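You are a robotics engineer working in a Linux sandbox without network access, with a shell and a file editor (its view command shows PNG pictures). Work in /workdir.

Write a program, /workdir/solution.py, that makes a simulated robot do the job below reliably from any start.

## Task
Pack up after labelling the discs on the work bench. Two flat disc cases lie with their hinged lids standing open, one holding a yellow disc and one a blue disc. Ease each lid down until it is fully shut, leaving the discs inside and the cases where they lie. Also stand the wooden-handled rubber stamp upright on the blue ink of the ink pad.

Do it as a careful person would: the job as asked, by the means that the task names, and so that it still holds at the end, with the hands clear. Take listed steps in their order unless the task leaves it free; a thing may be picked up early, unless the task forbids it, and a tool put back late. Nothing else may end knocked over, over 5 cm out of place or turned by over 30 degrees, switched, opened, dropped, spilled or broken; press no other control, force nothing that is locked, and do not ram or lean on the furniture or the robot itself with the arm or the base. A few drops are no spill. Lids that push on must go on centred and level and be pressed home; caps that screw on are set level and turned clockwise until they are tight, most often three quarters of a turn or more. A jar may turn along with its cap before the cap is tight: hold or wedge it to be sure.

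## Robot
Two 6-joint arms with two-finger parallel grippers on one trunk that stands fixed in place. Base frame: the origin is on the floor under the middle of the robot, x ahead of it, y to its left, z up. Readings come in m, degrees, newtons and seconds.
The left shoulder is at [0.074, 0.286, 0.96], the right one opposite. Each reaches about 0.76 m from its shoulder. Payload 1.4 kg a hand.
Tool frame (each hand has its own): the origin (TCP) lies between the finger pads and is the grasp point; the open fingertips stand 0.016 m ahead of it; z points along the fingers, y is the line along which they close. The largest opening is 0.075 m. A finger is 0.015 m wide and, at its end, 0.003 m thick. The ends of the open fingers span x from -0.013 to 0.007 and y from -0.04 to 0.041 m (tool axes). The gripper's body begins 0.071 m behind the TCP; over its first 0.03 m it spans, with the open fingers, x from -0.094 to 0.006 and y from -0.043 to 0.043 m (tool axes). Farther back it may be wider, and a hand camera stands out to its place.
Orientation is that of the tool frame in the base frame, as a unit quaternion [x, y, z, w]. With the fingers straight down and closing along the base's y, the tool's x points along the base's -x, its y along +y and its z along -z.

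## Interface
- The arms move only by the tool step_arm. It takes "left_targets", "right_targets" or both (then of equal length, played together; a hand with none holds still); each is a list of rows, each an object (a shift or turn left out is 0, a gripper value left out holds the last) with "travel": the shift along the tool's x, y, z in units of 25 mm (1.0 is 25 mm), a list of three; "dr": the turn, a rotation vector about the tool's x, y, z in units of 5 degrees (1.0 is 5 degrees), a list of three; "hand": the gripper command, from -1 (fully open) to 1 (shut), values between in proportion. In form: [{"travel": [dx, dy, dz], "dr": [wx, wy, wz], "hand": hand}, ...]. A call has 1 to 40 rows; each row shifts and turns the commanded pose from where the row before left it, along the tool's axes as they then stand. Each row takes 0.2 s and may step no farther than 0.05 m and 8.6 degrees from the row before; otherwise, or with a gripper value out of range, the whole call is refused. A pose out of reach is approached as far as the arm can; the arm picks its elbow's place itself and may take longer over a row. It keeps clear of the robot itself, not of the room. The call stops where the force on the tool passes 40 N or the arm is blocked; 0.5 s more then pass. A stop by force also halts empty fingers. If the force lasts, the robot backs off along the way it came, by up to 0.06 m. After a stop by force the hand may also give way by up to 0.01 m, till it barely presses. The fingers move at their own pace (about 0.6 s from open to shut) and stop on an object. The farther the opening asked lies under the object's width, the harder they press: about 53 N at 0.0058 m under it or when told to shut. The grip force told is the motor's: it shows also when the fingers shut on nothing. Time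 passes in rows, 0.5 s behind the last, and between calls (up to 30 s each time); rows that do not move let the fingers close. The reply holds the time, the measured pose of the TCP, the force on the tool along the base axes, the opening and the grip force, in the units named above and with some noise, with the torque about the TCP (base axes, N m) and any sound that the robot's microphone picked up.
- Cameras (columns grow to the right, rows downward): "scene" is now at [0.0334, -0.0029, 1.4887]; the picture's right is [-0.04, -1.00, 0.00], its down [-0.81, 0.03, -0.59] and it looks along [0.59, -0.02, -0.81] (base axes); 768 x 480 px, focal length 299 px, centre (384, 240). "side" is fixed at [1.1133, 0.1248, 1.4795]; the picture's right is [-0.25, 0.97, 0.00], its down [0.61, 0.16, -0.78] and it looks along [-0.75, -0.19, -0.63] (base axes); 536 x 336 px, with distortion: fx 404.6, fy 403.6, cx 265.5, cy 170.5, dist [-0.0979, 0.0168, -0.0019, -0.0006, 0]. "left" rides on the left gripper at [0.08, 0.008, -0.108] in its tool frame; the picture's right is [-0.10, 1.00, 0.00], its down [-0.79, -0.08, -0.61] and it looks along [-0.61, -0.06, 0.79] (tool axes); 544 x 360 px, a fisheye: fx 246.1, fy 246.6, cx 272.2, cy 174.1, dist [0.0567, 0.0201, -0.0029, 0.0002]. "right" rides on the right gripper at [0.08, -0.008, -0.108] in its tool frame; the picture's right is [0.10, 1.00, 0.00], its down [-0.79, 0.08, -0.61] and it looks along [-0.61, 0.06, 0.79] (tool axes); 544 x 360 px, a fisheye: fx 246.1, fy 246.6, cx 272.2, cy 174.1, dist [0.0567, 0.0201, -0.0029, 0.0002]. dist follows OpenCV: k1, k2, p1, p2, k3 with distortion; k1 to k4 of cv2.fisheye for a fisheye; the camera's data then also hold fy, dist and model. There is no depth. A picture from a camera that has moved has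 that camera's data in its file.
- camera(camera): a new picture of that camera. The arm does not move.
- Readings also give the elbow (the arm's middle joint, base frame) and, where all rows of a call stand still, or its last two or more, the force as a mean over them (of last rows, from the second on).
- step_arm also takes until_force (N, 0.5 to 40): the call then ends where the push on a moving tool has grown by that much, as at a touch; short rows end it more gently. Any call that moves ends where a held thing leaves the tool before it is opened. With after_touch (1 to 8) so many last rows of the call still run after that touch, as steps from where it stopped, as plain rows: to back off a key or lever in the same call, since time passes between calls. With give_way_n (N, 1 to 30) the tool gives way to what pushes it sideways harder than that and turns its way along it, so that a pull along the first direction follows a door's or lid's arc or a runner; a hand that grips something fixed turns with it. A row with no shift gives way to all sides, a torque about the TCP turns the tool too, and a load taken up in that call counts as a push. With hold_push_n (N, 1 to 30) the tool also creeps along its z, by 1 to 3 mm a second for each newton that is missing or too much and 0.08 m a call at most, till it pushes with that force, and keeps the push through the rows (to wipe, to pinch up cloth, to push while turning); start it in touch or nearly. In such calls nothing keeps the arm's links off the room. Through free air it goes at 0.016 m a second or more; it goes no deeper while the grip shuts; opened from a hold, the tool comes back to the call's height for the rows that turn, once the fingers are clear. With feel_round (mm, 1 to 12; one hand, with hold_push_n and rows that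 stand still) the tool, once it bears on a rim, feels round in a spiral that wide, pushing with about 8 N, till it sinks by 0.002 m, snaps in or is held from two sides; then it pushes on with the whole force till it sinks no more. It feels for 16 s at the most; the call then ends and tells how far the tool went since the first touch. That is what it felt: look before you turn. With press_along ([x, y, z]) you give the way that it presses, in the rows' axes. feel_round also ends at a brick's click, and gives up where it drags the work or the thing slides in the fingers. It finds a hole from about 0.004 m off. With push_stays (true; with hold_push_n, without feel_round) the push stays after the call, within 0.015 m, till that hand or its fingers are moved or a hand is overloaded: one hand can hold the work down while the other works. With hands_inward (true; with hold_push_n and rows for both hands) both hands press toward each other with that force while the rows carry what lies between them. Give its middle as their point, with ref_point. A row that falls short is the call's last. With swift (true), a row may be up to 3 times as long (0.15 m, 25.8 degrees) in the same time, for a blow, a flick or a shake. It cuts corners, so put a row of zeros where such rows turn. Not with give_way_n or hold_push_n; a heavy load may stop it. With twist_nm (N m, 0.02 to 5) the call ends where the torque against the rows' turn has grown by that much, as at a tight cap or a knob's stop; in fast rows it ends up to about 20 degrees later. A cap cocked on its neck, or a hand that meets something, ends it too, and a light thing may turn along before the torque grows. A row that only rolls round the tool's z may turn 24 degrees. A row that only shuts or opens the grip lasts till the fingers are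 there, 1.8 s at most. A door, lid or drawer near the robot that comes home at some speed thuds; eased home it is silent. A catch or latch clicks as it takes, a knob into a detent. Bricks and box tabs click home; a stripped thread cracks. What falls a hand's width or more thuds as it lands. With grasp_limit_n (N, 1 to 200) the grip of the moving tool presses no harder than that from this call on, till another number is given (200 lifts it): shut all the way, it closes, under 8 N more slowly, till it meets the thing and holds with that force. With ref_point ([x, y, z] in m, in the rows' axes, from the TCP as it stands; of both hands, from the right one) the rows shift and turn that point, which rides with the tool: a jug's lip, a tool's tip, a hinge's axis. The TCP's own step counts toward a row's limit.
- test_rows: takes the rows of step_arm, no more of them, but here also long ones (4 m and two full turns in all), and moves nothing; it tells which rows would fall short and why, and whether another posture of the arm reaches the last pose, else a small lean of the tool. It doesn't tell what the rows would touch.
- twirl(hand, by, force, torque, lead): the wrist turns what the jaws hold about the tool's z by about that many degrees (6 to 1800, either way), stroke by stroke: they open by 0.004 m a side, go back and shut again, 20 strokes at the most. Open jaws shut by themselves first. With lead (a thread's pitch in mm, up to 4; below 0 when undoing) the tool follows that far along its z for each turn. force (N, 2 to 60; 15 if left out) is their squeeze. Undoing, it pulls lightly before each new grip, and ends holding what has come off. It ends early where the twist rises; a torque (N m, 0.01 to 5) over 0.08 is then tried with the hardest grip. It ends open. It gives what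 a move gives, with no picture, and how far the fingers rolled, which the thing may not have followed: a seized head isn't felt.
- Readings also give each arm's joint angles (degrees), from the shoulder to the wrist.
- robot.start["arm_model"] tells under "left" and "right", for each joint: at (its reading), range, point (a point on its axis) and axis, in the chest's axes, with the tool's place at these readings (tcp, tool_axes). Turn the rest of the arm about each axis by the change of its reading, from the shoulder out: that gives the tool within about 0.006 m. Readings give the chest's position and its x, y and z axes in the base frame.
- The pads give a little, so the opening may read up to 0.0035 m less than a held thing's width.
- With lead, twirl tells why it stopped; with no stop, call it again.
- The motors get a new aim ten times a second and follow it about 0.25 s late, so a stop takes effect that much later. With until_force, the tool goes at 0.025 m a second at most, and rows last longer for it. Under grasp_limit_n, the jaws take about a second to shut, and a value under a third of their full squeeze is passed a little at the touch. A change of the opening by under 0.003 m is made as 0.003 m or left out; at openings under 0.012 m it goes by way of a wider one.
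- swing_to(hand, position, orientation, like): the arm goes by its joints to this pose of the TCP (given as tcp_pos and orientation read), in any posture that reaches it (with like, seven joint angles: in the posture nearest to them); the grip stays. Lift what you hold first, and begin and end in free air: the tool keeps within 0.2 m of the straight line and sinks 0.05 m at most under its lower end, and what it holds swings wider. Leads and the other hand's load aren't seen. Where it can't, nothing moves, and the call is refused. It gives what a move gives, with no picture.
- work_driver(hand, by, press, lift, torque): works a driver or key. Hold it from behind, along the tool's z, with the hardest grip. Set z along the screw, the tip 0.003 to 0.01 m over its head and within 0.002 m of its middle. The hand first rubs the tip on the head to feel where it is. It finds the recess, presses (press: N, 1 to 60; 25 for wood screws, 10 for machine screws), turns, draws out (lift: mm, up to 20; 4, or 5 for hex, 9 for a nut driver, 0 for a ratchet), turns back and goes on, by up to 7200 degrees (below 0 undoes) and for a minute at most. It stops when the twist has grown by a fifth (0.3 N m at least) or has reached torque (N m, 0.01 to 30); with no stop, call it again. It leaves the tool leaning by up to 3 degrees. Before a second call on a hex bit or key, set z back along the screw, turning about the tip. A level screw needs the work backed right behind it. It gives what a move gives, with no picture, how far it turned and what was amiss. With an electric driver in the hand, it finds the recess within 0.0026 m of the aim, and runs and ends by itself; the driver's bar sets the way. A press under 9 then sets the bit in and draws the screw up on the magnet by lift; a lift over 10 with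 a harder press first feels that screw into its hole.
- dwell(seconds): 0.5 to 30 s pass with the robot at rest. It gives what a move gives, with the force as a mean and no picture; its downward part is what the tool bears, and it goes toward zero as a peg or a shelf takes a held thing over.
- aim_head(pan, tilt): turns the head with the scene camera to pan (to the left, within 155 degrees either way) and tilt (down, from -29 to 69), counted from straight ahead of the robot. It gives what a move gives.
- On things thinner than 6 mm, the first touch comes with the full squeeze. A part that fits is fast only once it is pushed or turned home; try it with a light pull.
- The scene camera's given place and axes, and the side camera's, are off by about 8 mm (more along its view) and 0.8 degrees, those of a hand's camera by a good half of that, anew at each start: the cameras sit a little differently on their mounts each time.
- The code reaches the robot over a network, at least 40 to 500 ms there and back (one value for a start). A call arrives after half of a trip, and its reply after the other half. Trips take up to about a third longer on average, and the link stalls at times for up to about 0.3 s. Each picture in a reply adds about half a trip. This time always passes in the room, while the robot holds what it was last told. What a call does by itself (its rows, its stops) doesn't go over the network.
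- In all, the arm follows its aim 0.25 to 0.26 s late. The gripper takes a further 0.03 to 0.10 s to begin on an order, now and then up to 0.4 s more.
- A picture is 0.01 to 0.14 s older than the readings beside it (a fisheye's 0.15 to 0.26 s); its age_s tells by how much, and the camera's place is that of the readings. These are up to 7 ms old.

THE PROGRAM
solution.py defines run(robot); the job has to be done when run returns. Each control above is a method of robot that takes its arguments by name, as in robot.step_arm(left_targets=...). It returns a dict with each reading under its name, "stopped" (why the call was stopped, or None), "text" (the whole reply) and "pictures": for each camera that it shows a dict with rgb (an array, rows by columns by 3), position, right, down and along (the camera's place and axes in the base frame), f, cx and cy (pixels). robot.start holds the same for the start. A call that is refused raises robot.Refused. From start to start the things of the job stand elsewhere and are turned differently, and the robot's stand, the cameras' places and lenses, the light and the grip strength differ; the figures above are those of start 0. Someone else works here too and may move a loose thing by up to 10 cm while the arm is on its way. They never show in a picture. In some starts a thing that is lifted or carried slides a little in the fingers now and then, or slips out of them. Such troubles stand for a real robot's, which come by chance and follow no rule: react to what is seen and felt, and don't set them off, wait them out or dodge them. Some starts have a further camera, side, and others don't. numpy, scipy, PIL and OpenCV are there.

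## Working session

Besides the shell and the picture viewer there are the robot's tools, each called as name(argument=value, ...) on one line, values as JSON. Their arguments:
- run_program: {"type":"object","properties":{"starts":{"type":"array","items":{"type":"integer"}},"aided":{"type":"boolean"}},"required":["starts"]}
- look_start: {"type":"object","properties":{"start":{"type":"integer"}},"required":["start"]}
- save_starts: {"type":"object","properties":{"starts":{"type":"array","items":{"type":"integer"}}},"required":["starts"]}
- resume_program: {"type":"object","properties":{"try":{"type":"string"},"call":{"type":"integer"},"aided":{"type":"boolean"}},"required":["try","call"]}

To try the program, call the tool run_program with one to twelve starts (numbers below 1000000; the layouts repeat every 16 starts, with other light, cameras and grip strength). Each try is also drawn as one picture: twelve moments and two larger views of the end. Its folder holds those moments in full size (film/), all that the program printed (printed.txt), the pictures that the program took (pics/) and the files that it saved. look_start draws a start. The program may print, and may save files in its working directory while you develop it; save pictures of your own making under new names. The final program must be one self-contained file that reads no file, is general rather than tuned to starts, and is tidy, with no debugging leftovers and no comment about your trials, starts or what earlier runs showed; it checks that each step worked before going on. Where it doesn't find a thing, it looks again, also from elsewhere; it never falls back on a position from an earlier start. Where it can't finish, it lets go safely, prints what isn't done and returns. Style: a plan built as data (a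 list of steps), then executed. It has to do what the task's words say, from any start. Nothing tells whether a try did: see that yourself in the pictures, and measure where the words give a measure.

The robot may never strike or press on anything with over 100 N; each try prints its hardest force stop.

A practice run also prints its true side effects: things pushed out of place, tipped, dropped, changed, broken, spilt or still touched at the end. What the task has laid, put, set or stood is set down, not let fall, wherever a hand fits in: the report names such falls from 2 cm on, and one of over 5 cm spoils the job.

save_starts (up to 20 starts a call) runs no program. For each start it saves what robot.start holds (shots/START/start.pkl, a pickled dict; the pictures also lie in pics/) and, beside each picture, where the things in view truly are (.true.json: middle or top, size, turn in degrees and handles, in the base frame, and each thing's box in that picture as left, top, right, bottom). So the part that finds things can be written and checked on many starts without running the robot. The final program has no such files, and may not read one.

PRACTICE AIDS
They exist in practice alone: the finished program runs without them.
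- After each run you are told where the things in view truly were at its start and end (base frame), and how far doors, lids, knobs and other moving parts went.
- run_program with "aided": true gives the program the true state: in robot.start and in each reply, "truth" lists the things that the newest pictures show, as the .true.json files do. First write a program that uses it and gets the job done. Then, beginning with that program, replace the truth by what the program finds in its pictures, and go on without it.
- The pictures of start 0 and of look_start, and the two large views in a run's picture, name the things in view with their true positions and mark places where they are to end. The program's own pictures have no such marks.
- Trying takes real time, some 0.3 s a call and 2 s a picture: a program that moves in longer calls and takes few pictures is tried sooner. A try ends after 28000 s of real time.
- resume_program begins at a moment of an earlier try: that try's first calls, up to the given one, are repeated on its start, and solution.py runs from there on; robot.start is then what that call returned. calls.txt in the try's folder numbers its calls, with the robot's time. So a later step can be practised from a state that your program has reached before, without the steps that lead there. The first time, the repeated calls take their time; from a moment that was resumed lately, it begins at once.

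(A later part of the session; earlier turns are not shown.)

```bash
cd /workdir && ls && cat build.sh && cat src/a_head.py src/b_vision.py
```

```text
B.pkl
M.pkl
R.pkl
__pycache__
aims.py
b1.py
b2.py
b3.py
build.sh
c1.py
cand.pkl
clean.py
crops.py
data.py
exlib.py
feat.pkl
fing.py
fing2.py
geo.py
hb.pkl
hb.py
hb2.py
hb3.py
hb4.py
hb5.py
hb6.py
k1.py
k2.py
k3.py
k4.pkl
k4.py
k5.py
kin.py
l1.py
l10.py
l11.py
l12.py
l2.py
l3.py
l4.py
l4b.py
l5.py
l6.py
l7.py
l8.py
l9.py
lags.py
lie.pkl
lie_data.py
lint.py
m1.py
m2.pkl
m2.py
m3.py
mont.py
pics
post.pkl
post_c.pkl
rp.sh
runs
seq.pkl
short.py
shots
showlog.py
solution.py
src
src_v1
src_v2
src_v3
start0
summ.py
t_far.py
t_kin.py
t_lie.py
t_plan.py
t_plan2.py
v0.py
v1.py
v10.py
v11.py
v12.py
v13.py
v14.py
v15.py
v16.py
v17.py
v2.py
v3.py
v4.py
v5.py
v6.py
v7.py
v8.py
v9.py
vfull.py
vlog.py
vt.py
wb.npy
#!/bin/sh
cd /workdir; cat src/a_head.py src/b_vision.py src/c_arm.py src/d_plan.py src/e_job.py > clean.py
if [ "$1" = clean ]; then cp clean.py solution.py; else cat clean.py src/x_log.py "$@" > solution.py; fi
python3 -m py_compile solution.py && wc -l solution.py
"""Shut the two disc cases and stand the rubber stamp on the ink of the ink pad.

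Poses are 4 x 4 matrices in the base frame; lengths are in metres, angles in degrees.
Things are found by fitting their outlines to pictures: roughly with the head camera, then
closely with the camera of the hand that works on them.
"""
import itertools
import math
from collections import namedtuple
from functools import partial

import cv2
import numpy as np
from scipy.spatial.transform import Rotation

BENCH_Z = 0.76
WORK_AREA = ((0.20, 0.84), (-0.42, 0.42))

# A case's frame lies on the bench under the middle of its disc, y pointing away from the hinge.
DISC_RADIUS, DISC_Z = 0.060, 0.005
CASE_BOX = ((-0.0625, -0.079, 0.0), (0.0625, 0.063, 0.012))
OPEN_CASE_BOX = ((-0.0625, -0.095, 0.0), (0.0625, 0.063, 0.14))
HINGE_Y, HINGE_Z, LID_LENGTH, LID_OPEN = -0.066, 0.010, 0.129, 100.0

# The ink's frame lies in the middle of the ink, x along its long side, y away from the pad's lid.
INK_HALF, INK_Z = (0.052, 0.0312), 0.014
PAD_BOX = ((-0.055, -0.036, -INK_Z), (0.055, 0.036, 0.001))
PAD_LID_BOX = ((-0.055, -0.108, -INK_Z), (0.055, -0.036, -0.008))

# The stamp's frame lies in the middle of its sole, x along the block, z up the handle.
BLOCK_HALF, BLOCK_Z, SOLE_HALF = (0.031, 0.015), (0.004, 0.015), (0.0295, 0.0135)
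KNOB_Z, KNOB_WIDTH, STAMP_MIDDLE = 0.061, 0.030, (0.0, 0.0, 0.035)
STAMP_BOX = ((-0.031, -0.016, 0.0), (0.031, 0.016, 0.078))
STAMP_HULL = np.array([(x * half_x, y * half_y, z) for x in (-1, 1) for y in (-1, 1) for half_x, half_y, z in
                       ((*BLOCK_HALF, 0.0), (*BLOCK_HALF, BLOCK_Z[1]), (0.015, 0.015, KNOB_Z))])


class Setback(Exception):
    """An attempt at a step cannot go on."""


# ---------------------------------------------------------------- geometry

def shift(x=0.0, y=0.0, z=0.0):
    """Pure translation; arrays give a stack of poses."""
    offsets = np.stack(np.broadcast_arrays(x, y, z), -1)
    poses = np.broadcast_to(np.eye(4), offsets.shape[:-1] + (4, 4)).copy()
    poses[..., :3, 3] = offsets
    return poses


def turn(axis, angle):
    """Pure rotation about the axis "x", "y" or "z"; an array gives a stack of poses."""
    angle = np.radians(angle)
    i, j = {"x": (1, 2), "y": (2, 0), "z": (0, 1)}[axis]
    poses = np.broadcast_to(np.eye(4), angle.shape + (4, 4)).copy()
    poses[..., i, i] = poses[..., j, j] = np.cos(angle)
    poses[..., j, i], poses[..., i, j] = np.sin(angle), -np.sin(angle)
    return poses


def spun(point, twist):
    """Rotation about a point by a rotation vector."""
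    pose = shift(*point)
    pose[:3, :3] = Rotation.from_rotvec(twist, degrees=True).as_matrix()
    return pose @ shift(*-np.asarray(point))


def circle(count):
    """Points spread evenly round the level unit circle."""
    angles = np.linspace(0, 2 * np.pi, count, endpoint=False)
    return np.c_[np.cos(angles), np.sin(angles), np.zeros(count)]


def place(pose):
    return pose[..., :3, 3]


def heading(pose):
    return math.degrees(math.atan2(pose[1, 0], pose[0, 0]))


def wrap(angle, period=360.0):
    return (angle + period / 2) % period - period / 2


def carry(pose, points):
    """Points given in the pose's frame, expressed in the base frame."""
    return points @ np.swapaxes(pose[..., :3, :3], -1, -2) + pose[..., None, :3, 3]


def lowest(stamp):
    """Height of the stamp's lowest point."""
    return carry(stamp, STAMP_HULL)[..., 2].min(-1)


def upright(stamp):
    return stamp[2, 2] > 0.7


def resting(attitude, spot):
    """The stamp in this attitude with its middle over the spot and its lowest point as high."""
    middle = place(attitude @ shift(*STAMP_MIDDLE))
    return shift(spot[0] - middle[..., 0], spot[1] - middle[..., 1], spot[2] - lowest(attitude)) @ attitude


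def twist_to(start, end):
    """The rotation vector, in base axes, that turns one pose like the other."""
    return Rotation.from_matrix(end[..., :3, :3] @ start[:3, :3].T).as_rotvec(degrees=True)


def knob_of(stamp):
    return place(stamp @ shift(z=KNOB_Z))


def apart(a, b):
    """Horizontal distance between two poses."""
    return float(np.linalg.norm((place(a) - place(b))[:2]))


def between(start, end, step, swing):
    """Poses that lead straight from start to end in steps of at most that length and angle."""
    twist = Rotation.from_matrix(start[:3, :3].T @ end[:3, :3]).as_rotvec()
    way = place(end) - place(start)
    count = max(1, math.ceil(max(np.linalg.norm(way) / step,
                                 np.degrees(np.linalg.norm(twist)) / swing) - 1e-6))
    share = np.arange(1, count + 1)[:, None] / count
    poses = shift(*(place(start) + share * way).T)
    poses[:, :3, :3] = start[:3, :3] @ Rotation.from_rotvec(share * twist).as_matrix()
    return poses


def distance_to(points, obstacles):
    """Distance from each point to the nearest of the (pose, box) obstacles."""
    distance = np.full(points.shape[:-1], np.inf)
    for pose, (low, high) in obstacles:
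        local = (points - place(pose)) @ pose[:3, :3]
        distance = np.minimum(distance, np.linalg.norm(local - np.clip(local, low, high), axis=-1))
    return distance


def pointing(azimuth, tilt):
    """Tool orientation: jaws level, fingers tilted from straight down toward the azimuth."""
    return turn("z", azimuth) @ turn("y", 180.0 - np.asarray(tilt, float))


STANDING, LYING = np.eye(4), (turn("x", 90.0), turn("y", 107.0))


# ---------------------------------------------------------------- pictures

BINS = 24      # directions that edges are sorted into
UNSEEN = 0.25  # evidence for an edge that is hidden or outside the picture


def ramp(value, low, high):
    return np.clip((value - low) / (high - low), 0.0, 1.0)


def woodiness(rgb):
    """From 0 to 1: how much each colour is the beige of wood, neither grey nor full yellow."""
    red, green, blue = np.moveaxis(np.log(rgb + 8), -1, 0)
    return (ramp(red - blue, 0.1, 0.25) * ramp(red - green, 0.02, 0.08)
            * ramp(green - blue, 0.05, 0.12) * ramp(blue - green, -0.9, -0.7))


def balanced(rgb):
    """A wide view rid of the colour cast that the room's grey things show."""
    logs = np.log(cv2.GaussianBlur(rgb, (0, 0), 1.5)[::4, ::4].reshape(-1, 3) + 8)
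    hues = (logs - logs[:, 1:2])[(logs.mean(1) > 4.3) & (logs.max(1) < 5.55)]
    cast = np.zeros(3, np.float32)
    for _ in range(3):
        cast = np.median(np.r_[hues[np.abs(hues - cast).max(1) < 0.15], [cast]], 0)
    return rgb * np.exp(-cast)


class Picture:
    """A picture with its lens, and maps of the evidence for edges of each kind and direction."""

    def __init__(self, data):
        self.fisheye = data.get("model") == "fisheye"
        self.rgb = np.asarray(data["rgb"], np.float32)
        if not self.fisheye:
            self.rgb = balanced(self.rgb)
        self.height, self.width = self.rgb.shape[:2]
        self.eye = np.array(data["position"], float)
        self.axes = np.array([data["right"], data["down"], data["along"]], float)
        self.focal = np.array([data["f"], data.get("fy", data["f"])], float)
        self.centre = np.array([data["cx"], data["cy"]], float)
        dist = np.r_[data.get("dist", []), np.zeros(5)]
        self.dist = dist[:4] if self.fisheye else dist[[0, 1, 4]]
        self.maps, self.changed = {}, None

    def compare(self, earlier):
        """Mark the patches that differ from an earlier picture of the same view."""
        now, before = (np.log(cv2.GaussianBlur(picture.rgb, (0, 0), 1.0) + 20) for picture in (self, earlier))
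        differs = np.abs(now - before - np.median(now - before, (0, 1))).max(-1) > 0.08
        self.changed = cv2.dilate(cv2.erode(np.float32(differs), np.ones((5, 5))), np.ones((11, 11)))

    def shift_camera(self, change):
        self.eye, self.axes = carry(change, self.eye[None])[0], self.axes @ change[:3, :3].T

    def radius(self, angle):
        """Distance from the picture's centre, in focal lengths, of a ray this far off axis."""
        r = angle if self.fisheye else np.tan(np.minimum(angle, 1.2))
        return r * (1 + sum(k * r ** (2 * i + 2) for i, k in enumerate(self.dist)))

    def project(self, points):
        local = (points - self.eye) @ self.axes.T
        off = np.maximum(np.hypot(local[..., 0], local[..., 1]), 1e-9)
        scale = self.radius(np.arctan2(off, local[..., 2])) / off
        return self.centre + self.focal * local[..., :2] * scale[..., None]

    def ray(self, pixel):
        flat = (np.asarray(pixel, float) - self.centre) / self.focal
        off = max(np.linalg.norm(flat), 1e-9)
        angles = np.linspace(0, 1.5 if self.fisheye else 1.1, 600)
        angle = np.interp(off, np.maximum.accumulate(self.radius(angles)), angles)
        return np.r_[flat / off * math.sin(angle), math.cos(angle)] @ self.axes

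    def shows(self, points, border=0):
        pixels = self.project(points)
        return ((pixels >= border) & (pixels <= (self.width - 1 - border, self.height - 1 - border))).all(-1)

    def colours(self, points):
        u, v = np.clip(np.rint(self.project(points)), 0, (self.width - 1, self.height - 1)).astype(int).T
        return self.rgb[v, u]

    def evidence(self, cue):
        """For each outward direction, how much each pixel looks like an edge of this kind."""
        if cue not in self.maps:
            smooth = cv2.GaussianBlur(self.rgb, (0, 0), 0.8)
            red, green, blue = np.moveaxis(smooth, -1, 0)
            inside = None
            if cue == "ink":
                layers = 5 * np.sqrt(np.maximum(blue - np.maximum(red, green), 0) + 25)[..., None]
                inside = ramp((blue - np.maximum(red, green)) / (blue + 25), 0.05, 0.15)
            elif cue in ("bright", "dark"):
                layers = (3 if cue == "bright" else -3) * np.sqrt(smooth.max(-1, keepdims=True) + 10)
            else:
                layers = 20 * np.log(smooth + 20)
            if cue in ("wood", "changed"):
                inside = woodiness(smooth) if cue == "wood" else self.changed
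            self.maps[cue] = edge_maps(layers, inside, signed=cue in ("ink", "bright", "dark"))
        return self.maps[cue]

    def blank(self, cue, points):
        """Take the evidence for this kind of edge as unknown on and around the points' hull."""
        mask = np.zeros((self.height, self.width), np.uint8)
        cv2.fillConvexPoly(mask, cv2.convexHull(np.rint(self.project(points)).astype(np.int32)), 1)
        self.evidence(cue)[:, cv2.dilate(mask, np.ones((9, 9), np.uint8)) > 0] = UNSEEN


def edge_maps(layers, inside, signed):
    """Edge strength by direction, levelled to the local contrast and gated by the inner colour."""
    height, width = layers.shape[:2]
    dx, dy = (cv2.Sobel(layers, cv2.CV_32F, *order, scale=1 / 8).reshape(layers.shape) for order in ((1, 0), (0, 1)))
    xx, xy, yy = (dx * dx).mean(-1), (dx * dy).mean(-1), (dy * dy).mean(-1)
    contrast = np.sqrt(cv2.GaussianBlur(xx + yy, (0, 0), 1.6) + 0.5) * 1.35
    maps = np.empty((BINS, height, width), np.float32)
    for k in range(BINS):
        c, s = math.cos(2 * math.pi * k / BINS), math.sin(2 * math.pi * k / BINS)
        across = np.sqrt(np.maximum(c * c * xx + 2 * c * s * xy + s * s * yy, 0))
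        along = np.sqrt(np.maximum(s * s * xx - 2 * c * s * xy + c * c * yy, 0))
        if signed:
            across = -(c * dx + s * dy)[..., 0]
        maps[k] = np.clip((across - 0.8 * along) / contrast, 0, None)
        if inside is not None:
            maps[k] *= cv2.warpAffine(inside, np.float32([[1, 0, 2 * c], [0, 1, 2 * s]]), (width, height))
    return maps


# ---------------------------------------------------------------- outlines of the things

# Samples along edges in a thing's own frame: each with its outward normal across the line of
# sight and the length that it stands for.
Outline = namedtuple("Outline", "points normals lengths")
Model = namedtuple("Model", "outline cue middle")


def joined(*outlines):
    return Outline(*(np.concatenate(part) for part in zip(*outlines)))


def kept(outline, keep):
    return Outline(*(part[keep] for part in outline))


def lines(starts, ends, middle, eye, spacing):
    """Outline of straight edges whose outer side faces away from the middle."""
    counts = np.ceil(np.linalg.norm(ends - starts, axis=1) / spacing).astype(int)
    edge = np.repeat(np.arange(len(counts)), counts)
    pieces = ((ends - starts) / counts[:, None])[edge]
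    points = starts[edge] + (np.arange(len(edge)) - (np.cumsum(counts) - counts)[edge] + 0.5)[:, None] * pieces
    sight = points - eye
    normals = np.cross(pieces, sight / np.linalg.norm(sight, axis=1, keepdims=True))
    lengths = np.linalg.norm(normals, axis=1) + 1e-9
    outward = np.sign(np.sum(normals * (points - middle), 1))
    return Outline(points, normals * (outward / lengths)[:, None], lengths)


def loop(corners, eye, spacing):
    corners = np.asarray(corners, float)
    return lines(corners, np.roll(corners, -1, 0), corners.mean(0), eye, spacing)


def rectangle(x, y, z):
    return np.array([(x[0], y[0], z), (x[1], y[0], z), (x[1], y[1], z), (x[0], y[1], z)], float)


def prism(plan, low, high, eye, spacing):
    """Silhouette and level creases of an upright prism on a convex, anticlockwise plan."""
    under, over = (np.c_[plan, np.full(len(plan), z)] for z in (low, high))
    run = np.roll(plan, -1, 0) - plan
    facing = run[:, 1] * (eye[0] - plan[:, 0]) - run[:, 0] * (eye[1] - plan[:, 1]) > 0
    grazing = 0.06 * np.linalg.norm(eye)
    lower, upper = facing | (eye[2] < low - grazing), facing | (eye[2] > high + grazing)
    posts = facing != np.roll(facing, 1)
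    return lines(np.r_[under[lower], over[upper], under[posts]],
                 np.r_[np.roll(under, -1, 0)[lower], np.roll(over, -1, 0)[upper], over[posts]],
                 (under + over).mean(0) / 2, eye, spacing)


def behind_box(points, eye, low, high):
    sight = eye - points
    sight[sight == 0] = 1e-9
    near, far = (np.asarray(low) - points) / sight, (np.asarray(high) - points) / sight
< truncated lines 431-478 >
...nalg.norm(eye) / 150)
    lid = shift(0, HINGE_Y, HINGE_Z) @ turn("x", LID_OPEN)
    flat = joined(prism(rectangle((x0, x1), (y0, y1), 0)[:, :2], 0.0, 0.008, eye, spacing), disc_outline(eye))
    from_lid = np.linalg.inv(lid)
    hidden = behind_box(carry(from_lid, flat.points), carry(from_lid, eye[None])[0],
                        (x0, 0.004, -0.001), (x1, LID_LENGTH, 0.001))
    return joined(kept(flat, ~hidden), loop(carry(lid, rectangle((-0.06, 0.06), (0.005, 0.125), 0)), eye, spacing))


# The silhouette of a finger in the tool frame, y counted outward from its pad.
FINGER = np.array([(-0.0374, 0.0, -0.03), (-0.0071, 0.0, 0.014), (0.0062, 0.0005, 0.016),
                   (0.007, 0.0024, 0.014), (0.007, 0.0071, -0.012), (0.007, 0.0146, -0.03)])


def fingers_outline(eye, gap):
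    fingers = [(FINGER + (0, gap / 2, 0)) * (1, side, 1) for side in (-1, 1)]
    return joined(*(lines(finger[:-1], finger[1:], finger.mean(0), eye, 0.002) for finger in fingers))


STAMP = Model(stamp_outline, "wood", STAMP_MIDDLE)
CLOSE_STAMP = Model(stamp_outline, "plain", (0.0, 0.0, KNOB_Z))  # shade and glare falsify its colour
LYING_STAMP = Model(partial(stamp_outline, with_sole=True), "plain", STAMP_MIDDLE)
INK = Model(ink_outline, "ink", (0.0, 0.0, 0.0))
DISC = Model(disc_outline, "bright", (0.0, 0.0, DISC_Z))
OPEN_CASE = Model(open_case_outline, "plain", (0.0, -0.04, 0.03))


# ---------------------------------------------------------------- fitting outlines to pictures

Match = namedtuple("Match", "score pose")


def ranked(matches):
    return sorted(matches, key=lambda match: -match.score)


def trace(picture, model, pose):
    """The outline at a pose: base-frame points, pixels, pixel normals, direction bins, weights."""
    outline = model.outline(carry(np.linalg.inv(pose), picture.eye[None])[0])
    points = carry(pose, outline.points)
    pixels = picture.project(points)
    normals = picture.project(points + 1e-4 * outline.normals @ pose[:3, :3].T) - pixels
    normals /= np.linalg.norm(normals, axis=1, keepdims=True) + 1e-12
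    bins = np.rint(np.arctan2(normals[:, 1], normals[:, 0]) * BINS / (2 * np.pi)).astype(int) % BINS
    return points, pixels, normals, bins, outline.lengths / outline.lengths.sum()


def slide(picture, model, seeds, reach, on_bench, slop=1, count=4):
    """The best matches among the seed poses, each slid over the picture by up to reach metres."""
    kernel, pad = np.ones((2 * slop + 1,) * 2, np.uint8), 160
    maps = np.array([np.pad(cv2.blur(cv2.dilate(layer, kernel), (3, 3)), pad, constant_values=UNSEEN)
                     for layer in picture.evidence(model.cue)])
    matches = []
    for seed in seeds:
        middle = place(seed @ shift(*model.middle))
        distance = np.linalg.norm(middle - picture.eye)
        span = int(min(pad // 2, reach * picture.focal[0] / distance + 1))
        if not picture.shows(middle, -span):
            continue
        _, pixels, _, bins, weights = trace(picture, model, seed)
        scores = np.zeros((2 * span + 1, 2 * span + 1), np.float32)
        corners = np.rint(pixels).astype(int) + pad - span
        usable = ((corners >= 0) & (corners + 2 * span < maps.shape[:0:-1])).all(1)
        for (u, v), k, weight in zip(corners[usable], bins[usable], weights[usable].astype(np.float32)):
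            scores += weight * maps[k, v:v + 2 * span + 1, u:u + 2 * span + 1]
        v, u = np.unravel_index(scores.argmax(), scores.shape)
        ray = picture.ray(picture.project(middle) + (u - span, v - span))
        if on_bench:
            distance = (middle[2] - picture.eye[2]) / min(ray[2], -0.05)
        matches.append(Match(float(scores[v, u]), shift(*(picture.eye + distance * ray - middle)) @ seed))
    return ranked(matches)[:count]


def refine(picture, model, pose, prior, freedom, levels=(1.5, 0.6, 0.25)):
    """Polish a match by random search on the edge evidence across its outline.

    freedom holds how far the pose may be from the prior one: three shifts and three turns.
    """
    rng = np.random.default_rng(0)
    maps = picture.evidence(model.cue)
    freedom = np.r_[freedom[:3], np.radians(freedom[3:])] + 1e-7
    offsets = np.arange(-12, 12.01, 0.25)
    for softness in levels:
        middle = place(pose @ shift(*model.middle))
        points, pixels, normals, bins, weights = trace(picture, model, pose)
        u, v = np.moveaxis(pixels[:, None] + offsets[:, None] * normals[:, None], -1, 0)
        rows = np.clip(v, 0, picture.height - 1) + bins[:, None] * picture.height
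        profiles = cv2.remap(maps.reshape(-1, picture.width), u.astype(np.float32), rows.astype(np.float32),
                             cv2.INTER_LINEAR)
        profiles[(u < 0) | (u > picture.width - 1) | (v < 0) | (v > picture.height - 1)] = UNSEEN
        profiles = cv2.GaussianBlur(profiles, (33, 1), softness * 4)
        motions = [np.broadcast_to(axis, points.shape) for axis in np.eye(3)]
        motions += [np.cross(axis, points - middle) for axis in np.eye(3)]
        rates = np.array([np.sum((picture.project(points + 1e-4 * motion) - pixels) * normals, 1) * 1e4
                          for motion in motions])
        astray = np.r_[middle - place(prior @ shift(*model.middle)),
                       Rotation.from_matrix(pose[:3, :3] @ prior[:3, :3].T).as_rotvec()]
        best = np.zeros(6)
        spread = np.linalg.inv((rates * weights) @ rates.T / (1.2 * softness) ** 2 + np.diag(freedom ** -2.0))
        for _ in range(7):
            trials = best + rng.standard_normal((400, 6)) @ np.linalg.cholesky(spread).T
            trials[0] = best
            columns = np.clip(np.rint((trials @ rates + 12) * 4).astype(int), 0, len(offsets) - 1)
            scores = profiles[np.arange(len(points)), columns] @ weights
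            order = np.argsort(0.004 * (((trials + astray) / freedom) ** 2).sum(1) - scores)
            best, score = trials[order[0]], float(scores[order[0]])
            spread = 0.3 * spread + 0.7 * np.cov(trials[order[:40]].T)
        pose = shift(*best[:3]) @ spun(middle, np.degrees(best[3:])) @ pose
    return Match(score, pose)


def search_level(picture, model, seeds, reach, count, finer=None):
    """Matches near the seed poses for a thing that keeps their height and lean."""
    return ranked(refine(picture, finer or model, match.pose, match.pose, (0.05, 0.05, 0.0, 0.0, 0.0, 30.0))
                  for match in slide(picture, model, seeds, reach, True, count=count))


def search_bench(picture, model, attitudes, cell, count, finer=None):
    """Matches anywhere in the work area for a thing resting in one of these attitudes."""
    (x0, x1), (y0, y1) = WORK_AREA
    seeds = [shift(x, y, BENCH_Z) @ attitude for x in np.arange(x0 + cell / 2, x1, cell)
             for y in np.arange(y0 + cell / 2, y1, cell) for attitude in attitudes]
    return search_level(picture, model, seeds, 0.55 * cell, count, finer)


def search_near(picture, model, expected, reach, turns=(0,), axis=(0, 0, 1), tilt=4.0):
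    """The best match, free in all six ways, around where a hand camera should see the thing.

    The thing is also tried turned by each of the turns about the axis. The best match is the one
    that explains most edges with least turning.
    """
    def merit(match):
        length = model.outline(carry(np.linalg.inv(match.pose), picture.eye[None])[0]).lengths.sum()
        return length * (match.score - UNSEEN - 0.002 * np.linalg.norm(twist_to(expected, match.pose)))

    middle = place(expected @ shift(*model.middle))
    sight = (middle - picture.eye) / np.linalg.norm(middle - picture.eye)
    seeds = [shift(*depth * sight) @ spun(middle, np.multiply(axis, angle)) @ expected
             for depth in np.linspace(-reach, reach, 1 + 2 * round(reach / 0.012)) for angle in turns]
    poses = [expected] + [match.pose for match in slide(picture, model, seeds, reach, False, slop=2, count=6)]
    freedom = np.r_[(reach,) * 3, (tilt, tilt, 6.0) + np.abs(axis) * max(turns)]
    matches = [refine(picture, model, pose, expected, freedom, (2.5, 1.4, 0.6, 0.25)) for pose in poses]
    return max(matches + [refine(picture, model, expected, expected, np.r_[(reach,) * 3, 1.5, 1.5, 1.5])], key=merit)


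def search_fingers(picture, tool, gap):
    """Where a hand's camera sees its own fingers."""
    model = Model(partial(fingers_outline, gap=gap), "dark", (0.0, 0.0, 0.0))
    sight = (place(tool) - picture.eye) / np.linalg.norm(place(tool) - picture.eye)
    seeds = [shift(*depth * sight) @ tool for depth in np.linspace(-0.018, 0.018, 13)]
    return ranked(refine(picture, model, match.pose, tool, (0.008, 0.008, 0.008, 0.5, 0.5, 0.5))
                  for match in slide(picture, model, seeds, 0.012, False, count=3))[0]


# ---------------------------------------------------------------- finding the things from afar

def stamp_distance(points):
    """Signed distance from the stamp to points in its frame."""
    beyond = np.abs(points - (0, 0, BLOCK_Z[1] / 2)) - (*BLOCK_HALF, BLOCK_Z[1] / 2)
    block = np.linalg.norm(np.maximum(beyond, 0), axis=-1) + np.minimum(beyond.max(-1), 0)
    radius = np.linalg.norm(points[..., :2], axis=-1, keepdims=True)
    return np.minimum(block, (np.hypot(radius, points[..., 2:] - HANDLE_Z) - HANDLE_R).min(-1))


def shading_likeness(picture, pose):
    """Correlation of the picture with the shades that light from above gives the stamp, and how
    wooden it looks. Its trim may have other colours: the sole is red, and one side bears a label."""
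    size, inverse = 31, np.linalg.inv(pose)
    sight = place(pose @ shift(*STAMP_MIDDLE)) - picture.eye
    frame = np.linalg.svd(sight[None])[2][1:]
    rays = sight + np.stack(np.meshgrid(*[np.linspace(-0.05, 0.05, size)] * 2), -1).reshape(-1, 2) @ frame
    rays /= np.linalg.norm(rays, axis=1, keepdims=True)
    floor = (lowest(pose) - picture.eye[2]) / np.minimum(rays[:, 2:], -0.05)
    depth = np.full_like(floor, np.linalg.norm(sight) - 0.06)
    for _ in range(16):
        depth = np.minimum(depth + stamp_distance(carry(inverse, picture.eye + depth * rays))[:, None], floor)
    points = picture.eye + depth * rays
    sky = 0.7 * (circle(6) + (0, 0, 1))
    light = sum(np.clip(stamp_distance(carry(inverse, points[:, None] + step * sky)) / step, -0.3, 0.7).mean(1)
                for step in (0.01, 0.03))
    local, colours = carry(inverse, points), picture.colours(points)
    distance, wood, shades = stamp_distance(local), woodiness(colours), np.log(colours.sum(1) + 20)
    trim = (distance < 0.001) & ((local[:, 2] < BLOCK_Z[0] + 0.001) | (local[:, 2] < BLOCK_Z[1] - 0.0005)
                                 & (np.abs(local[:, 1]) > BLOCK_HALF[1] - 0.002))
    body = (distance < 0.001) & ~trim
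    if not body.any():
        return 0.0, 0.0
    bare = cv2.erode(np.where(body | trim, 1.0, wood).reshape(size, size), np.ones((5, 5))).ravel()
    spread = np.cov(light, np.clip(shades - np.median(shades[body]), -0.5, 0.5),
                    aweights=np.select([body, trim], [1.0, wood], bare * (distance < 0.04)) + 1e-6)
    return spread[0, 1] / math.sqrt(spread[0, 0] * spread[1, 1] + 1e-12), wood[body].mean()


def as_stamp(picture, match, model=STAMP):
    """The match scored anew: wood on wood shows faint edges, so its shading counts as well,
    and so does having edges on all sides."""
    _, pixels, _, bins, weights = trace(picture, model, match.pose)
    u, v = np.clip(np.rint(pixels), 0, (picture.width - 1, picture.height - 1)).astype(int).T
    edges, sectors = picture.evidence(model.cue)[bins, v, u], bins * 6 // BINS
    by_sector = np.bincount(sectors, edges * weights, 6) / (np.bincount(sectors, weights, 6) + 1e-9)
    likeness, wooden = shading_likeness(picture, match.pose)
    return Match((2 * match.score + likeness + np.sort(by_sector)[:3].mean() - 0.45) * wooden, match.pose)


def stamp_matches(picture):
    """Candidates for the stamp. If it may have fallen, all its resting attitudes are tried, and fitted
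    whatever their colour. It seldom comes to lie on the short end of its block."""
    spins = turn("z", np.arange(0.0, 360.0, 12.0))
    matches = [as_stamp(picture, match) for match in search_bench(picture, STAMP, spins[:15], 0.1, 30)]
    if picture.changed is not None or max((match.score for match in matches), default=0.0) < 1.15:
        rough, doubt = (STAMP, 0.12) if picture.changed is None else (LYING_STAMP._replace(cue="changed"), 0.0)
        for attitudes, handicap in ((spins[:15], 0.0), (spins @ LYING[0], doubt), (spins @ LYING[1], doubt + 0.15)):
            for match in search_bench(picture, rough, resting(attitudes, (0, 0, 0)), 0.1, 14, LYING_STAMP):
                matches.append(Match(as_stamp(picture, match, LYING_STAMP).score - handicap, match.pose))
    return ranked(matches)


def find_stamp(picture, things=()):
    """The stamp on the bench or, nearer along the line of sight, on one of the flat things."""
    stamp = next((match.pose for match in stamp_matches(picture) if match.score > 0.89), None)
    for pose, box in things if stamp is not None else ():
        middle, top = place(stamp @ shift(*STAMP_MIDDLE)), pose[2, 3] + box[1][2]
        sight = picture.eye - middle
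        spot = np.r_[middle[:2] + sight[:2] * (top - BENCH_Z) / sight[2], top]
        if top < BENCH_Z + 0.02 and distance_to(spot, [(pose, box)]) < 0.001:
            return resting(stamp, spot)
    return stamp


def find_ink(picture):
    attitudes = shift(z=INK_Z) @ turn("z", np.arange(0.0, 180.0, 8.0))
    for match in search_bench(picture, INK, attitudes, 0.12, 8):
        red, green, blue = np.median(picture.colours(carry(match.pose, circle(24) * (0.045, 0.025, 0))), 0)
        if match.score > 0.42 and blue > 1.4 * max(red, green):
            return max(match.pose @ turn("z", (0.0, 180.0)), key=lambda ink: woodiness(
                picture.colours(carry(ink, circle(24) * (0.04, 0.022, 0) + (0, 0.075, -INK_Z)))).mean())
    return None


def find_open_case(picture, colour):
    """The case whose disc of that colour lies open to view."""
    for disc in search_bench(picture, DISC, [np.eye(4)], 0.08, 12):
        red, _, blue = np.median(picture.colours(carry(disc.pose, circle(24) * 0.045)), 0)
        if disc.score > 0.55 and colour == ("yellow" if red > blue else "blue"):
            seeds = disc.pose @ turn("z", np.arange(0.0, 360.0, 6.0))
            return search_level(picture, OPEN_CASE, seeds, 0.003, 5)[0].pose
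    return None


def find_stamp_on_ink(picture, ink):
    """The pose of a stamp that stands on or by the ink, in the ink's frame.

    From afar the ink's outline shows a little lower than the sole that stands on it.
    """
    seeds = ink @ shift(z=0.003) @ turn("z", np.arange(0.0, 180.0, 10.0))
    matches = ranked(as_stamp(picture, match, CLOSE_STAMP)
                     for match in search_level(picture, STAMP, seeds, 0.04, 8, CLOSE_STAMP))
    return next((np.linalg.inv(ink) @ match.pose for match in matches if match.score > 0.8), None)
```

```bash
cd /workdir && cat src/c_arm.py src/d_plan.py
```

```text
# ---------------------------------------------------------------- the arms

UPPER_ARM, FOREARM, FOREARM_BEND, WRIST_LINK = 0.264, 0.2522, 13.76, 0.074
SHOULDER_OUT, SHOULDER_Z, TOOL_FROM_WRIST = 0.02, 0.96, (0.044, 0.0, 0.166)
# The elbow is kept well bent: a nearly straight arm holds its height badly.
JOINT_RANGE = np.array([(-140, 140), (-88, 118), (36, 175), (-88, 88), (-88, 88), (-118, 118)], float)
LEAST_ELBOW = 31.0
TRUNK = (np.eye(4), ((-0.2, -0.45, 0.0), (0.165, 0.45, 0.852)))
FULL_OPENING, FINGERTIP, TRAVEL_Z = 0.075, 0.016, 1.0

# Spheres (x, y, z, radius) in the tool frame that cover the gripper's body and its camera.
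BODY = np.array([(0.087, 0, -0.118, 0.020), (0.055, 0, -0.125, 0.012), (0.02, 0, -0.125, 0.012),
                 (-0.044, 0, -0.13, 0.036), (-0.044, 0, -0.18, 0.04), (-0.044, 0, -0.24, 0.05)]
                + [(x, y, -0.087, 0.018) for x in (-0.008, -0.044, -0.08) for y in (-0.034, 0.034)])
# The same for a finger, y counted outward from its pad.
FINGER_SPHERES = np.array([(0.004, 0.001, 0.013, 0.003), (-0.005, 0.001, 0.013, 0.003),
                           (0.002, 0.002, -0.002, 0.005), (-0.014, 0.002, -0.002, 0.005),
                           (-0.003, 0.005, -0.028, 0.010), (-0.029, 0.005, -0.028, 0.008),
                           (-0.008, 0.010, -0.055, 0.014), (-0.045, 0.008, -0.055, 0.014)])


def hand(opening):
    """The spheres that cover the whole hand at this opening."""
    finger = FINGER_SPHERES + (0, opening / 2, 0, 0)
    return np.r_[BODY, finger, finger * (1, -1, 1, 1)]


def clearance(tools, spheres, obstacles):
    """Least distance from the spheres, at each tool pose, to the bench, the trunk and the obstacles."""
    centres = carry(tools, spheres[:, :3])
    room = np.minimum(centres[..., 2] - BENCH_Z, distance_to(centres, [TRUNK, *obstacles]))
    return (room - spheres[:, 3]).min(-1)


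class Link:
    """The robot's controls, with its newest readings and the sounds that it has heard."""

    def __init__(self, robot):
        self.robot, self.readings, self.sounds = robot, dict(robot.start), []
        self.cameras = set(robot.start.get("pictures", ()))

    def call(self, control, **arguments):
        try:
            reply = getattr(self.robot, control)(**arguments)
        except self.robot.Refused as refusal:
            raise Setback(f"{control} was refused: {refusal}") from refusal
        self.readings.update(reply)
        if reply.get("heard"):
            self.sounds.append(str(reply["heard"]))
        return reply

    def heard(self, sound):
        return any(sound in heard for heard in self.sounds)

    def picture(self, camera):
        return Picture(self.call("camera", camera=camera)["pictures"][camera])


class Arm:
    """One arm: its kinematics, the pose that it was last told (aim) and its moves."""

    def __init__(self, link, side):
        self.link, self.side = link, side
        sign = 1 if side == "left" else -1
        self.mount = np.array([0.06, 0.3 * sign, SHOULDER_Z])
        self.rest = shift(0.24, 0.45 * sign, 1.02) @ pointing(25 * sign, 12)
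        self.lookout = shift(0.36, 0.1 * sign, 1.0) @ pointing(-15 * sign, 10)
        self.aim = self.pose
        self.fingers = Match(0.6, np.eye(4))  # where the hand's camera sees them, in the tool frame
        self.droop = np.zeros(3)              # how the hand is truly turned from its reading

    @property
    def pose(self):
        pose = shift(*self.link.readings[f"{self.side}_tcp_pos"])
        pose[:3, :3] = Rotation.from_quat(self.link.readings[f"{self.side}_orientation"]).as_matrix()
        return pose

    @property
    def gap(self):
        return self.link.readings[f"{self.side}_finger_gap"]

    @property
    def holding(self):
        return 0.008 < self.gap < 0.07 and self.link.readings[f"{self.side}_finger_force"] > 5

    @property
    def hindered(self):
        """Whether the hand stays farther from its aim than friction and sag explain."""
        lag = place(self.pose) - place(self.aim)
        return lag[2] > 0.014 or np.linalg.norm(lag[:2]) > 0.012

    def picture(self):
        """A picture from the hand, with the camera placed by how it sees the hand's own fingers."""
        picture, tool = self.link.picture(self.side), self.pose
        if self.gap > 0.07:
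            seen = search_fingers(picture, tool, self.gap)
            if seen.score > self.fingers.score:
                self.fingers = Match(seen.score, np.linalg.inv(tool) @ seen.pose)
        picture.shift_camera(spun(place(tool), self.droop) @ tool @ np.linalg.inv(tool @ self.fingers.pose))
        return picture

    def joints(self, tools):
        """Joint angles for tool poses; the elbow is straight where a pose lies out of reach."""
        wrist = place(tools @ shift(*-np.array(TOOL_FROM_WRIST))) - self.mount
        yaw = np.degrees(np.arctan2(wrist[..., 1], wrist[..., 0]))
        m = turn("z", -yaw) @ tools @ turn("y", -90)
        pitch = np.arctan2(-m[..., 2, 0], m[..., 0, 0])
        sway = np.arcsin(np.clip(m[..., 1, 0], -1, 1))
        roll = np.arctan2(-m[..., 1, 2], m[..., 1, 1])
        out = np.hypot(wrist[..., 0], wrist[..., 1]) - SHOULDER_OUT - WRIST_LINK * np.cos(pitch)
        up = wrist[..., 2] + WRIST_LINK * np.sin(pitch)
        fold = np.arccos(np.clip((out ** 2 + up ** 2 - UPPER_ARM ** 2 - FOREARM ** 2)
                                 / (2 * UPPER_ARM * FOREARM), -1, 1))
        shoulder = np.degrees(np.arctan2(out, up) - np.arctan2(FOREARM * np.sin(fold),
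                                                               UPPER_ARM + FOREARM * np.cos(fold)))
        elbow = np.degrees(fold) + FOREARM_BEND
        return np.stack([yaw, shoulder, elbow, wrap(np.degrees(pitch) + 90 - shoulder - elbow),
                         np.degrees(sway), np.degrees(roll)], -1)

    def tools(self, joints):
        """Tool poses for joint angles."""
        yaw, shoulder, elbow, pitch, sway, roll = np.moveaxis(joints, -1, 0)
        return (shift(*self.mount) @ turn("z", yaw) @ shift(x=SHOULDER_OUT) @ turn("y", shoulder)
                @ shift(z=UPPER_ARM) @ turn("y", elbow - FOREARM_BEND) @ shift(z=FOREARM)
                @ turn("y", pitch + FOREARM_BEND - 90) @ shift(x=WRIST_LINK) @ turn("z", sway)
                @ turn("x", roll) @ turn("y", 90) @ shift(*TOOL_FROM_WRIST))

    def slack(self, tools):
        """How far the tightest joint stays from its limit at each tool pose."""
        joints = self.joints(tools)
        spare = np.minimum(joints - JOINT_RANGE[:, 0], JOINT_RANGE[:, 1] - joints)
        return (spare * (1, 1, 1, 1, 0.7, 1)).min(-1)

    def drawn_in(self, pose, distances):
        """The pose moved level toward the shoulder by each of the distances."""
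        yaw = math.radians(self.joints(pose)[0])
        return shift(-distances * math.cos(yaw), -distances * math.sin(yaw)) @ pose

    def within_reach(self, pose):
        nearer = self.drawn_in(pose, np.arange(0.0, 0.1, 0.001))
        return nearer[np.argmax(self.joints(nearer)[:, 2] > LEAST_ELBOW)]

    def follow(self, poses, step=0.03, swing=6.0, opening=None, **options):
        """Lead the aim through the poses; tells why the arm was stopped, or None."""
        path = [self.aim]
        for pose in poses:
            path.extend(between(path[-1], self.within_reach(pose), step, swing))
        for first in range(0, len(path) - 1, 40):
            part, rows = path[first:first + 41], []
            for before, after in zip(part, part[1:]):
                change = np.linalg.inv(before) @ after
                twist = Rotation.from_matrix(change[:3, :3]).as_rotvec(degrees=True)
                rows.append({"travel": (place(change) / 0.025).tolist(), "dr": (twist / 5).tolist()})
                if opening is not None:
                    rows[-1]["hand"] = 1 - 2 * opening / FULL_OPENING
            stopped = self.link.call("step_arm", **{f"{self.side}_targets": rows}, **options)["stopped"]
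            self.aim = self.pose if stopped else part[-1]
            if stopped:
                return stopped
        return None

    def move(self, poses, **options):
        stopped = self.follow(poses, **options)
        if stopped:
            raise Setback(f"the {self.side} arm was stopped: {stopped}")

    def reach(self, poses, tolerance=0.002, step=0.012, **options):
        """Lead the measured pose through the poses, aiming past them by what the soft joints lag."""
        for _ in range(4):
            lag = shift(*np.clip(place(self.aim) - place(self.pose), -0.018, 0.018))
            self.move(lag @ np.array([*poses, poses[-1]]), step=step, swing=4.0, **options)
            poses = poses[-1:]
            if self.hindered or np.linalg.norm(place(poses[-1]) - place(self.pose)) < tolerance:
                break

    def grip(self, opening, rows=4, **options):
        self.move([self.aim] * rows, opening=opening, **options)

    def touch_down(self, least, most, firmness=2):
        """Sink in short steps until the hand rests on something; tells whether it does.

        Before it has sunk by the least depth, or while it hangs under its aim, a halt may be the
        joints' friction.
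        """
        top, halts = self.pose[2, 3], 0
        while top - self.pose[2, 3] < most:
            before = self.pose[2, 3]
            if self.follow([shift(z=-0.003) @ self.aim] * 2):
                return True
            halts = halts + 1 if before - self.pose[2, 3] < 0.001 else 0
            if halts >= (firmness if self.aim[2, 3] < self.pose[2, 3] < top - least else 7):
                return True
        return False

    def overhead(self, pose):
        """Joint angles at travelling height over the pose, drawn in as far as the reach needs."""
        distances = np.array(sorted(np.arange(-0.07, 0.26, 0.01), key=abs))
        raised = shift(z=max(0.0, TRAVEL_Z - pose[2, 3])) @ self.drawn_in(pose, distances)
        slack = self.slack(raised)
        return np.clip(self.joints(raised[np.argmax(slack > min(12.0, slack.max() - 0.1))]), *JOINT_RANGE.T)

    def travel(self, target, opening=None):
        """Rise, swing over by the joints and come down to the target."""
        self.droop = np.zeros(3)
        first, last = self.overhead(self.aim), self.overhead(target)
        arc = self.tools(np.linspace(first, last, 2 + int(np.abs(last - first).max() / 5)))
        arc[1:-1, 2, 3] = np.maximum(arc[1:-1, 2, 3], TRAVEL_Z)
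        self.move([*arc, target], step=0.04, swing=8.0, opening=opening)
        if np.linalg.norm(place(self.pose) - place(target)) > 0.04:
            self.aim = self.pose
            raise Setback(f"the {self.side} arm fell short")

    def park(self):
        if np.linalg.norm(place(self.aim) - place(self.rest)) > 0.02:
            self.travel(self.rest)


# ---------------------------------------------------------------- choosing the moves

PUSH_RADIUS, PUSH_END = 0.095, 13.0
CARRY_HEIGHT, STAND_OFF, NARROW_OPENING = 0.036, 0.075, 0.046

Push = namedtuple("Push", "arm attitude")
Transfer = namedtuple("Transfer", "arm grasp target cost")


def combinations(*values):
    return (grid.ravel() for grid in np.meshgrid(*values))


def push_path(case, attitude):
    """Tool poses that take the shut fingertips from behind the lid along its arc."""
    angles = np.radians(np.linspace(90, PUSH_END, 12))
    y = HINGE_Y + np.r_[-0.07, PUSH_RADIUS * np.cos(angles)]
    z = HINGE_Z + np.r_[PUSH_RADIUS, PUSH_RADIUS * np.sin(angles)]
    tips = place(case @ shift(0, y, z))
    return shift(*tips.T) @ attitude[..., None, :, :] @ shift(z=-FINGERTIP)


def plan_push(arms, case, obstacles):
    """The arm and tool attitude that follow the lid's arc with most room to spare."""
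    azimuth, tilt = combinations(np.arange(-180, 180, 5), np.arange(15, 61, 5))
    attitudes = pointing(azimuth, tilt)
    paths = push_path(case, attitudes)
    lean_in = attitudes[:, :3, 2] @ case[:3, 1]
    room = clearance(paths, hand(0.0), obstacles).min(-1)
    options = []
    for arm in arms:
        slack = arm.slack(np.concatenate([shift(z=0.06) @ paths[:, :1], paths], 1)).min(-1)
        cost = (np.maximum(0, 16 - slack) / 8 + np.maximum(0, 0.025 - room) / 0.008
                + np.abs(lean_in - 0.25) * 3 + tilt / 60)
        cost[(slack < 3) | (room < 0.008) | (lean_in < -0.1)] = np.inf
        options.append((cost.min(), Push(arm, attitudes[cost.argmin()])))
    cost, push = min(options, key=lambda option: option[0])
    if not np.isfinite(cost):
        raise Setback("no hand can follow the lid's arc")
    return push


def backed_off(tool, distance):
    """The tool drawn back along its fingers, and raised a little."""
    return shift(z=0.3 * distance) @ tool @ shift(z=-distance)


def carried(stamp):
    """The stamp at carrying height: over the flat things, yet with no long way to fall."""
    return shift(z=BENCH_Z + CARRY_HEIGHT - lowest(stamp)) @ stamp


def carry_path(start, end, step, swing):
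    """Poses of the stamp at carrying height, its knob going straight from start to end."""
    knob = shift(z=KNOB_Z)
    way = between(start @ knob, end @ knob, step, swing) @ np.linalg.inv(knob)
    return carried(np.concatenate([[start], way]))


def stamp_grasps(stamp):
    """Tool poses in the stamp's frame that pinch it with level jaws, with a cost for each.

    Deep pinches of the knob from the side are best. Where the stamp lies on the bench, shallow
    ones serve, or a pinch of a corner of the block that stays clear of the handle.
    """
    around, tilt, depth = combinations(np.arange(0, 360, 5), np.arange(-120, 121, 3), (0.003, -0.006))
    knob = shift(z=KNOB_Z) @ pointing(around, tilt) @ shift(0.003, 0.0, depth)
    knob_cost = ((np.abs(tilt) - 45) / 30) ** 2 + 1.5 * (tilt < 0) + 4.0 * (depth < 0)
    around, roll, x, y, depth = combinations(np.arange(0, 360, 5), (-90, 90), (-0.021, 0.021), (-0.01, 0.01),
                                             (-0.005, -0.011))
    block = shift(x, y, BLOCK_Z[1] / 2) @ turn("z", around) @ turn("x", roll) @ shift(z=depth)
    spheres = hand(NARROW_OPENING)
    room = (stamp_distance(carry(block, spheres[:, :3])) - spheres[:, 3]).min(-1)
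    grasps, cost = np.r_[knob, block[room > 0.008]], np.r_[knob_cost, 6.0 - 200 * depth[room > 0.008]]
    level = np.abs(grasps[:, :3, 1] @ stamp[2, :3]) < 0.32
    return grasps[level], cost[level]


def strain(arm, tools, opening, obstacles):
    """Cost of each series of tool poses: joints near their limits, the hand near other things."""
    cost = np.full(len(tools), np.inf)
    slack = arm.slack(tools).min(-1)
    within = slack > 3
    room = clearance(tools[within], hand(opening), obstacles).min(-1)
    cost[within] = np.where(room < 0.003, np.inf, (np.maximum(0, 25 - slack[within]) / 12) ** 2
                            + (np.maximum(0, 0.025 - room) / 0.01) ** 2)
    return cost


def handling_strain(arm, stamp, grasps, opening, obstacles):
    """Cost of taking or leaving the stamp at this pose with each grasp."""
    tools = stamp @ grasps
    return strain(arm, np.stack([tools, backed_off(tools, STAND_OFF), shift(z=0.01) @ carried(stamp) @ grasps], 1),
                  opening, obstacles)


def delivery_strain(arm, stamp, target, grasps, obstacles):
    """Cost of carrying the stamp to the target and leaving it there, with each grasp."""
    cost = handling_strain(arm, target, grasps, FULL_OPENING, obstacles)
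    able = np.isfinite(cost)
    if able.any():
        way = carry_path(stamp, target, 0.06, 20.0) @ grasps[able, None]
        cost[able] += 0.25 * strain(arm, way, KNOB_WIDTH, obstacles)
    return cost


def plan_transfer(arms, stamp, targets, obstacles, failed=()):
    """The easiest way, if any, to take the stamp to one of the (pose, cost) targets.

    Tool poses like those that have failed are shunned. The hand cannot be levelled by the sight of
    a lying stamp, so there its body needs more room.
    """
    grasps, preference = stamp_grasps(stamp)
    tools = stamp @ grasps
    for tool in failed:
        preference += 8.0 * ((np.linalg.norm(place(tools) - place(tool), axis=1) < 0.02)
                             & (np.linalg.norm(twist_to(tool, tools), axis=1) < 15))
    if not upright(stamp):
        preference += (np.maximum(0, 0.03 - clearance(tools, BODY, obstacles)) / 0.005) ** 2
    options = []
    for arm in arms:
        taking = preference + handling_strain(arm, stamp, grasps, NARROW_OPENING, obstacles)
        able = np.isfinite(taking)
        for target, extra in targets if able.any() else ():
            cost = taking[able] + extra + delivery_strain(arm, stamp, target, grasps[able], obstacles)
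            if np.isfinite(cost.min()):
                options.append(Transfer(arm, grasps[able][cost.argmin()], target, float(cost.min())))
    return min(options, key=lambda option: option.cost, default=None)


def ink_targets(ink):
    """Poses that put the whole sole on the ink, with a cost for being askew."""
    return [(ink @ turn("z", flip + skew), (skew / 6) ** 2) for flip in (0, 180) for skew in (0, -6, 6, -12, 12)]


def bench_poses(stamp, attitude, obstacles, count):
    """The stamp in this attitude, turned all ways, on so many bare spots before the robot."""
    spots = np.array([(x, y, BENCH_Z) for x in np.arange(0.36, 0.57, 0.05) for y in np.arange(-0.15, 0.16, 0.05)])
    cost = np.linalg.norm(spots - place(stamp), axis=1) + 20 * np.maximum(0, 0.07 - distance_to(spots, obstacles))
    return [resting(turn("z", angle) @ attitude, spot) for spot in spots[np.argsort(cost)[:count]]
            for angle in range(0, 360, 30)]


def plan_route(takers, stamp, arms, ink, obstacles, failed):
    """A transfer by one of the takers onto the ink. Where that is too hard, the stamp is first
    stood on the bench, or even laid there anew, such that any of the arms can go on from there."""
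    lying = max((side @ turn("z", flip) for side in LYING for flip in (0, 180)),
                key=lambda attitude: attitude[2, :3] @ stamp[2, :3])
    targets = ink_targets(ink)
    best = plan_transfer(takers, stamp, targets, obstacles, failed)
    for attitude, bearable in ((STANDING, 12), (lying, 35))[:1 if upright(stamp) else 2]:
        if best is None or best.cost > bearable:
            onward = [(pose, plan_transfer(arms, pose, targets, obstacles))
                      for pose in bench_poses(stamp, attitude, obstacles, 3)]
            targets = [(pose, transfer.cost + 5) for pose, transfer in onward if transfer]
            options = filter(None, (best, plan_transfer(takers, stamp, targets, obstacles, failed)))
            best = min(options, key=lambda option: option.cost, default=None)
    return best


def plan_stamp_move(takers, stamp, arms, ink, obstacles, failed):
    """The stamp's next transfer. Ink that seems just out of reach may truly lie a little nearer."""
    for nearer in (0.0, 0.015, 0.03):
        transfer = plan_route(takers, stamp, arms, shift(x=-nearer) @ ink, obstacles, failed)
        if transfer:
            return transfer
    raise Setback("no hand can take the stamp to the ink")
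```

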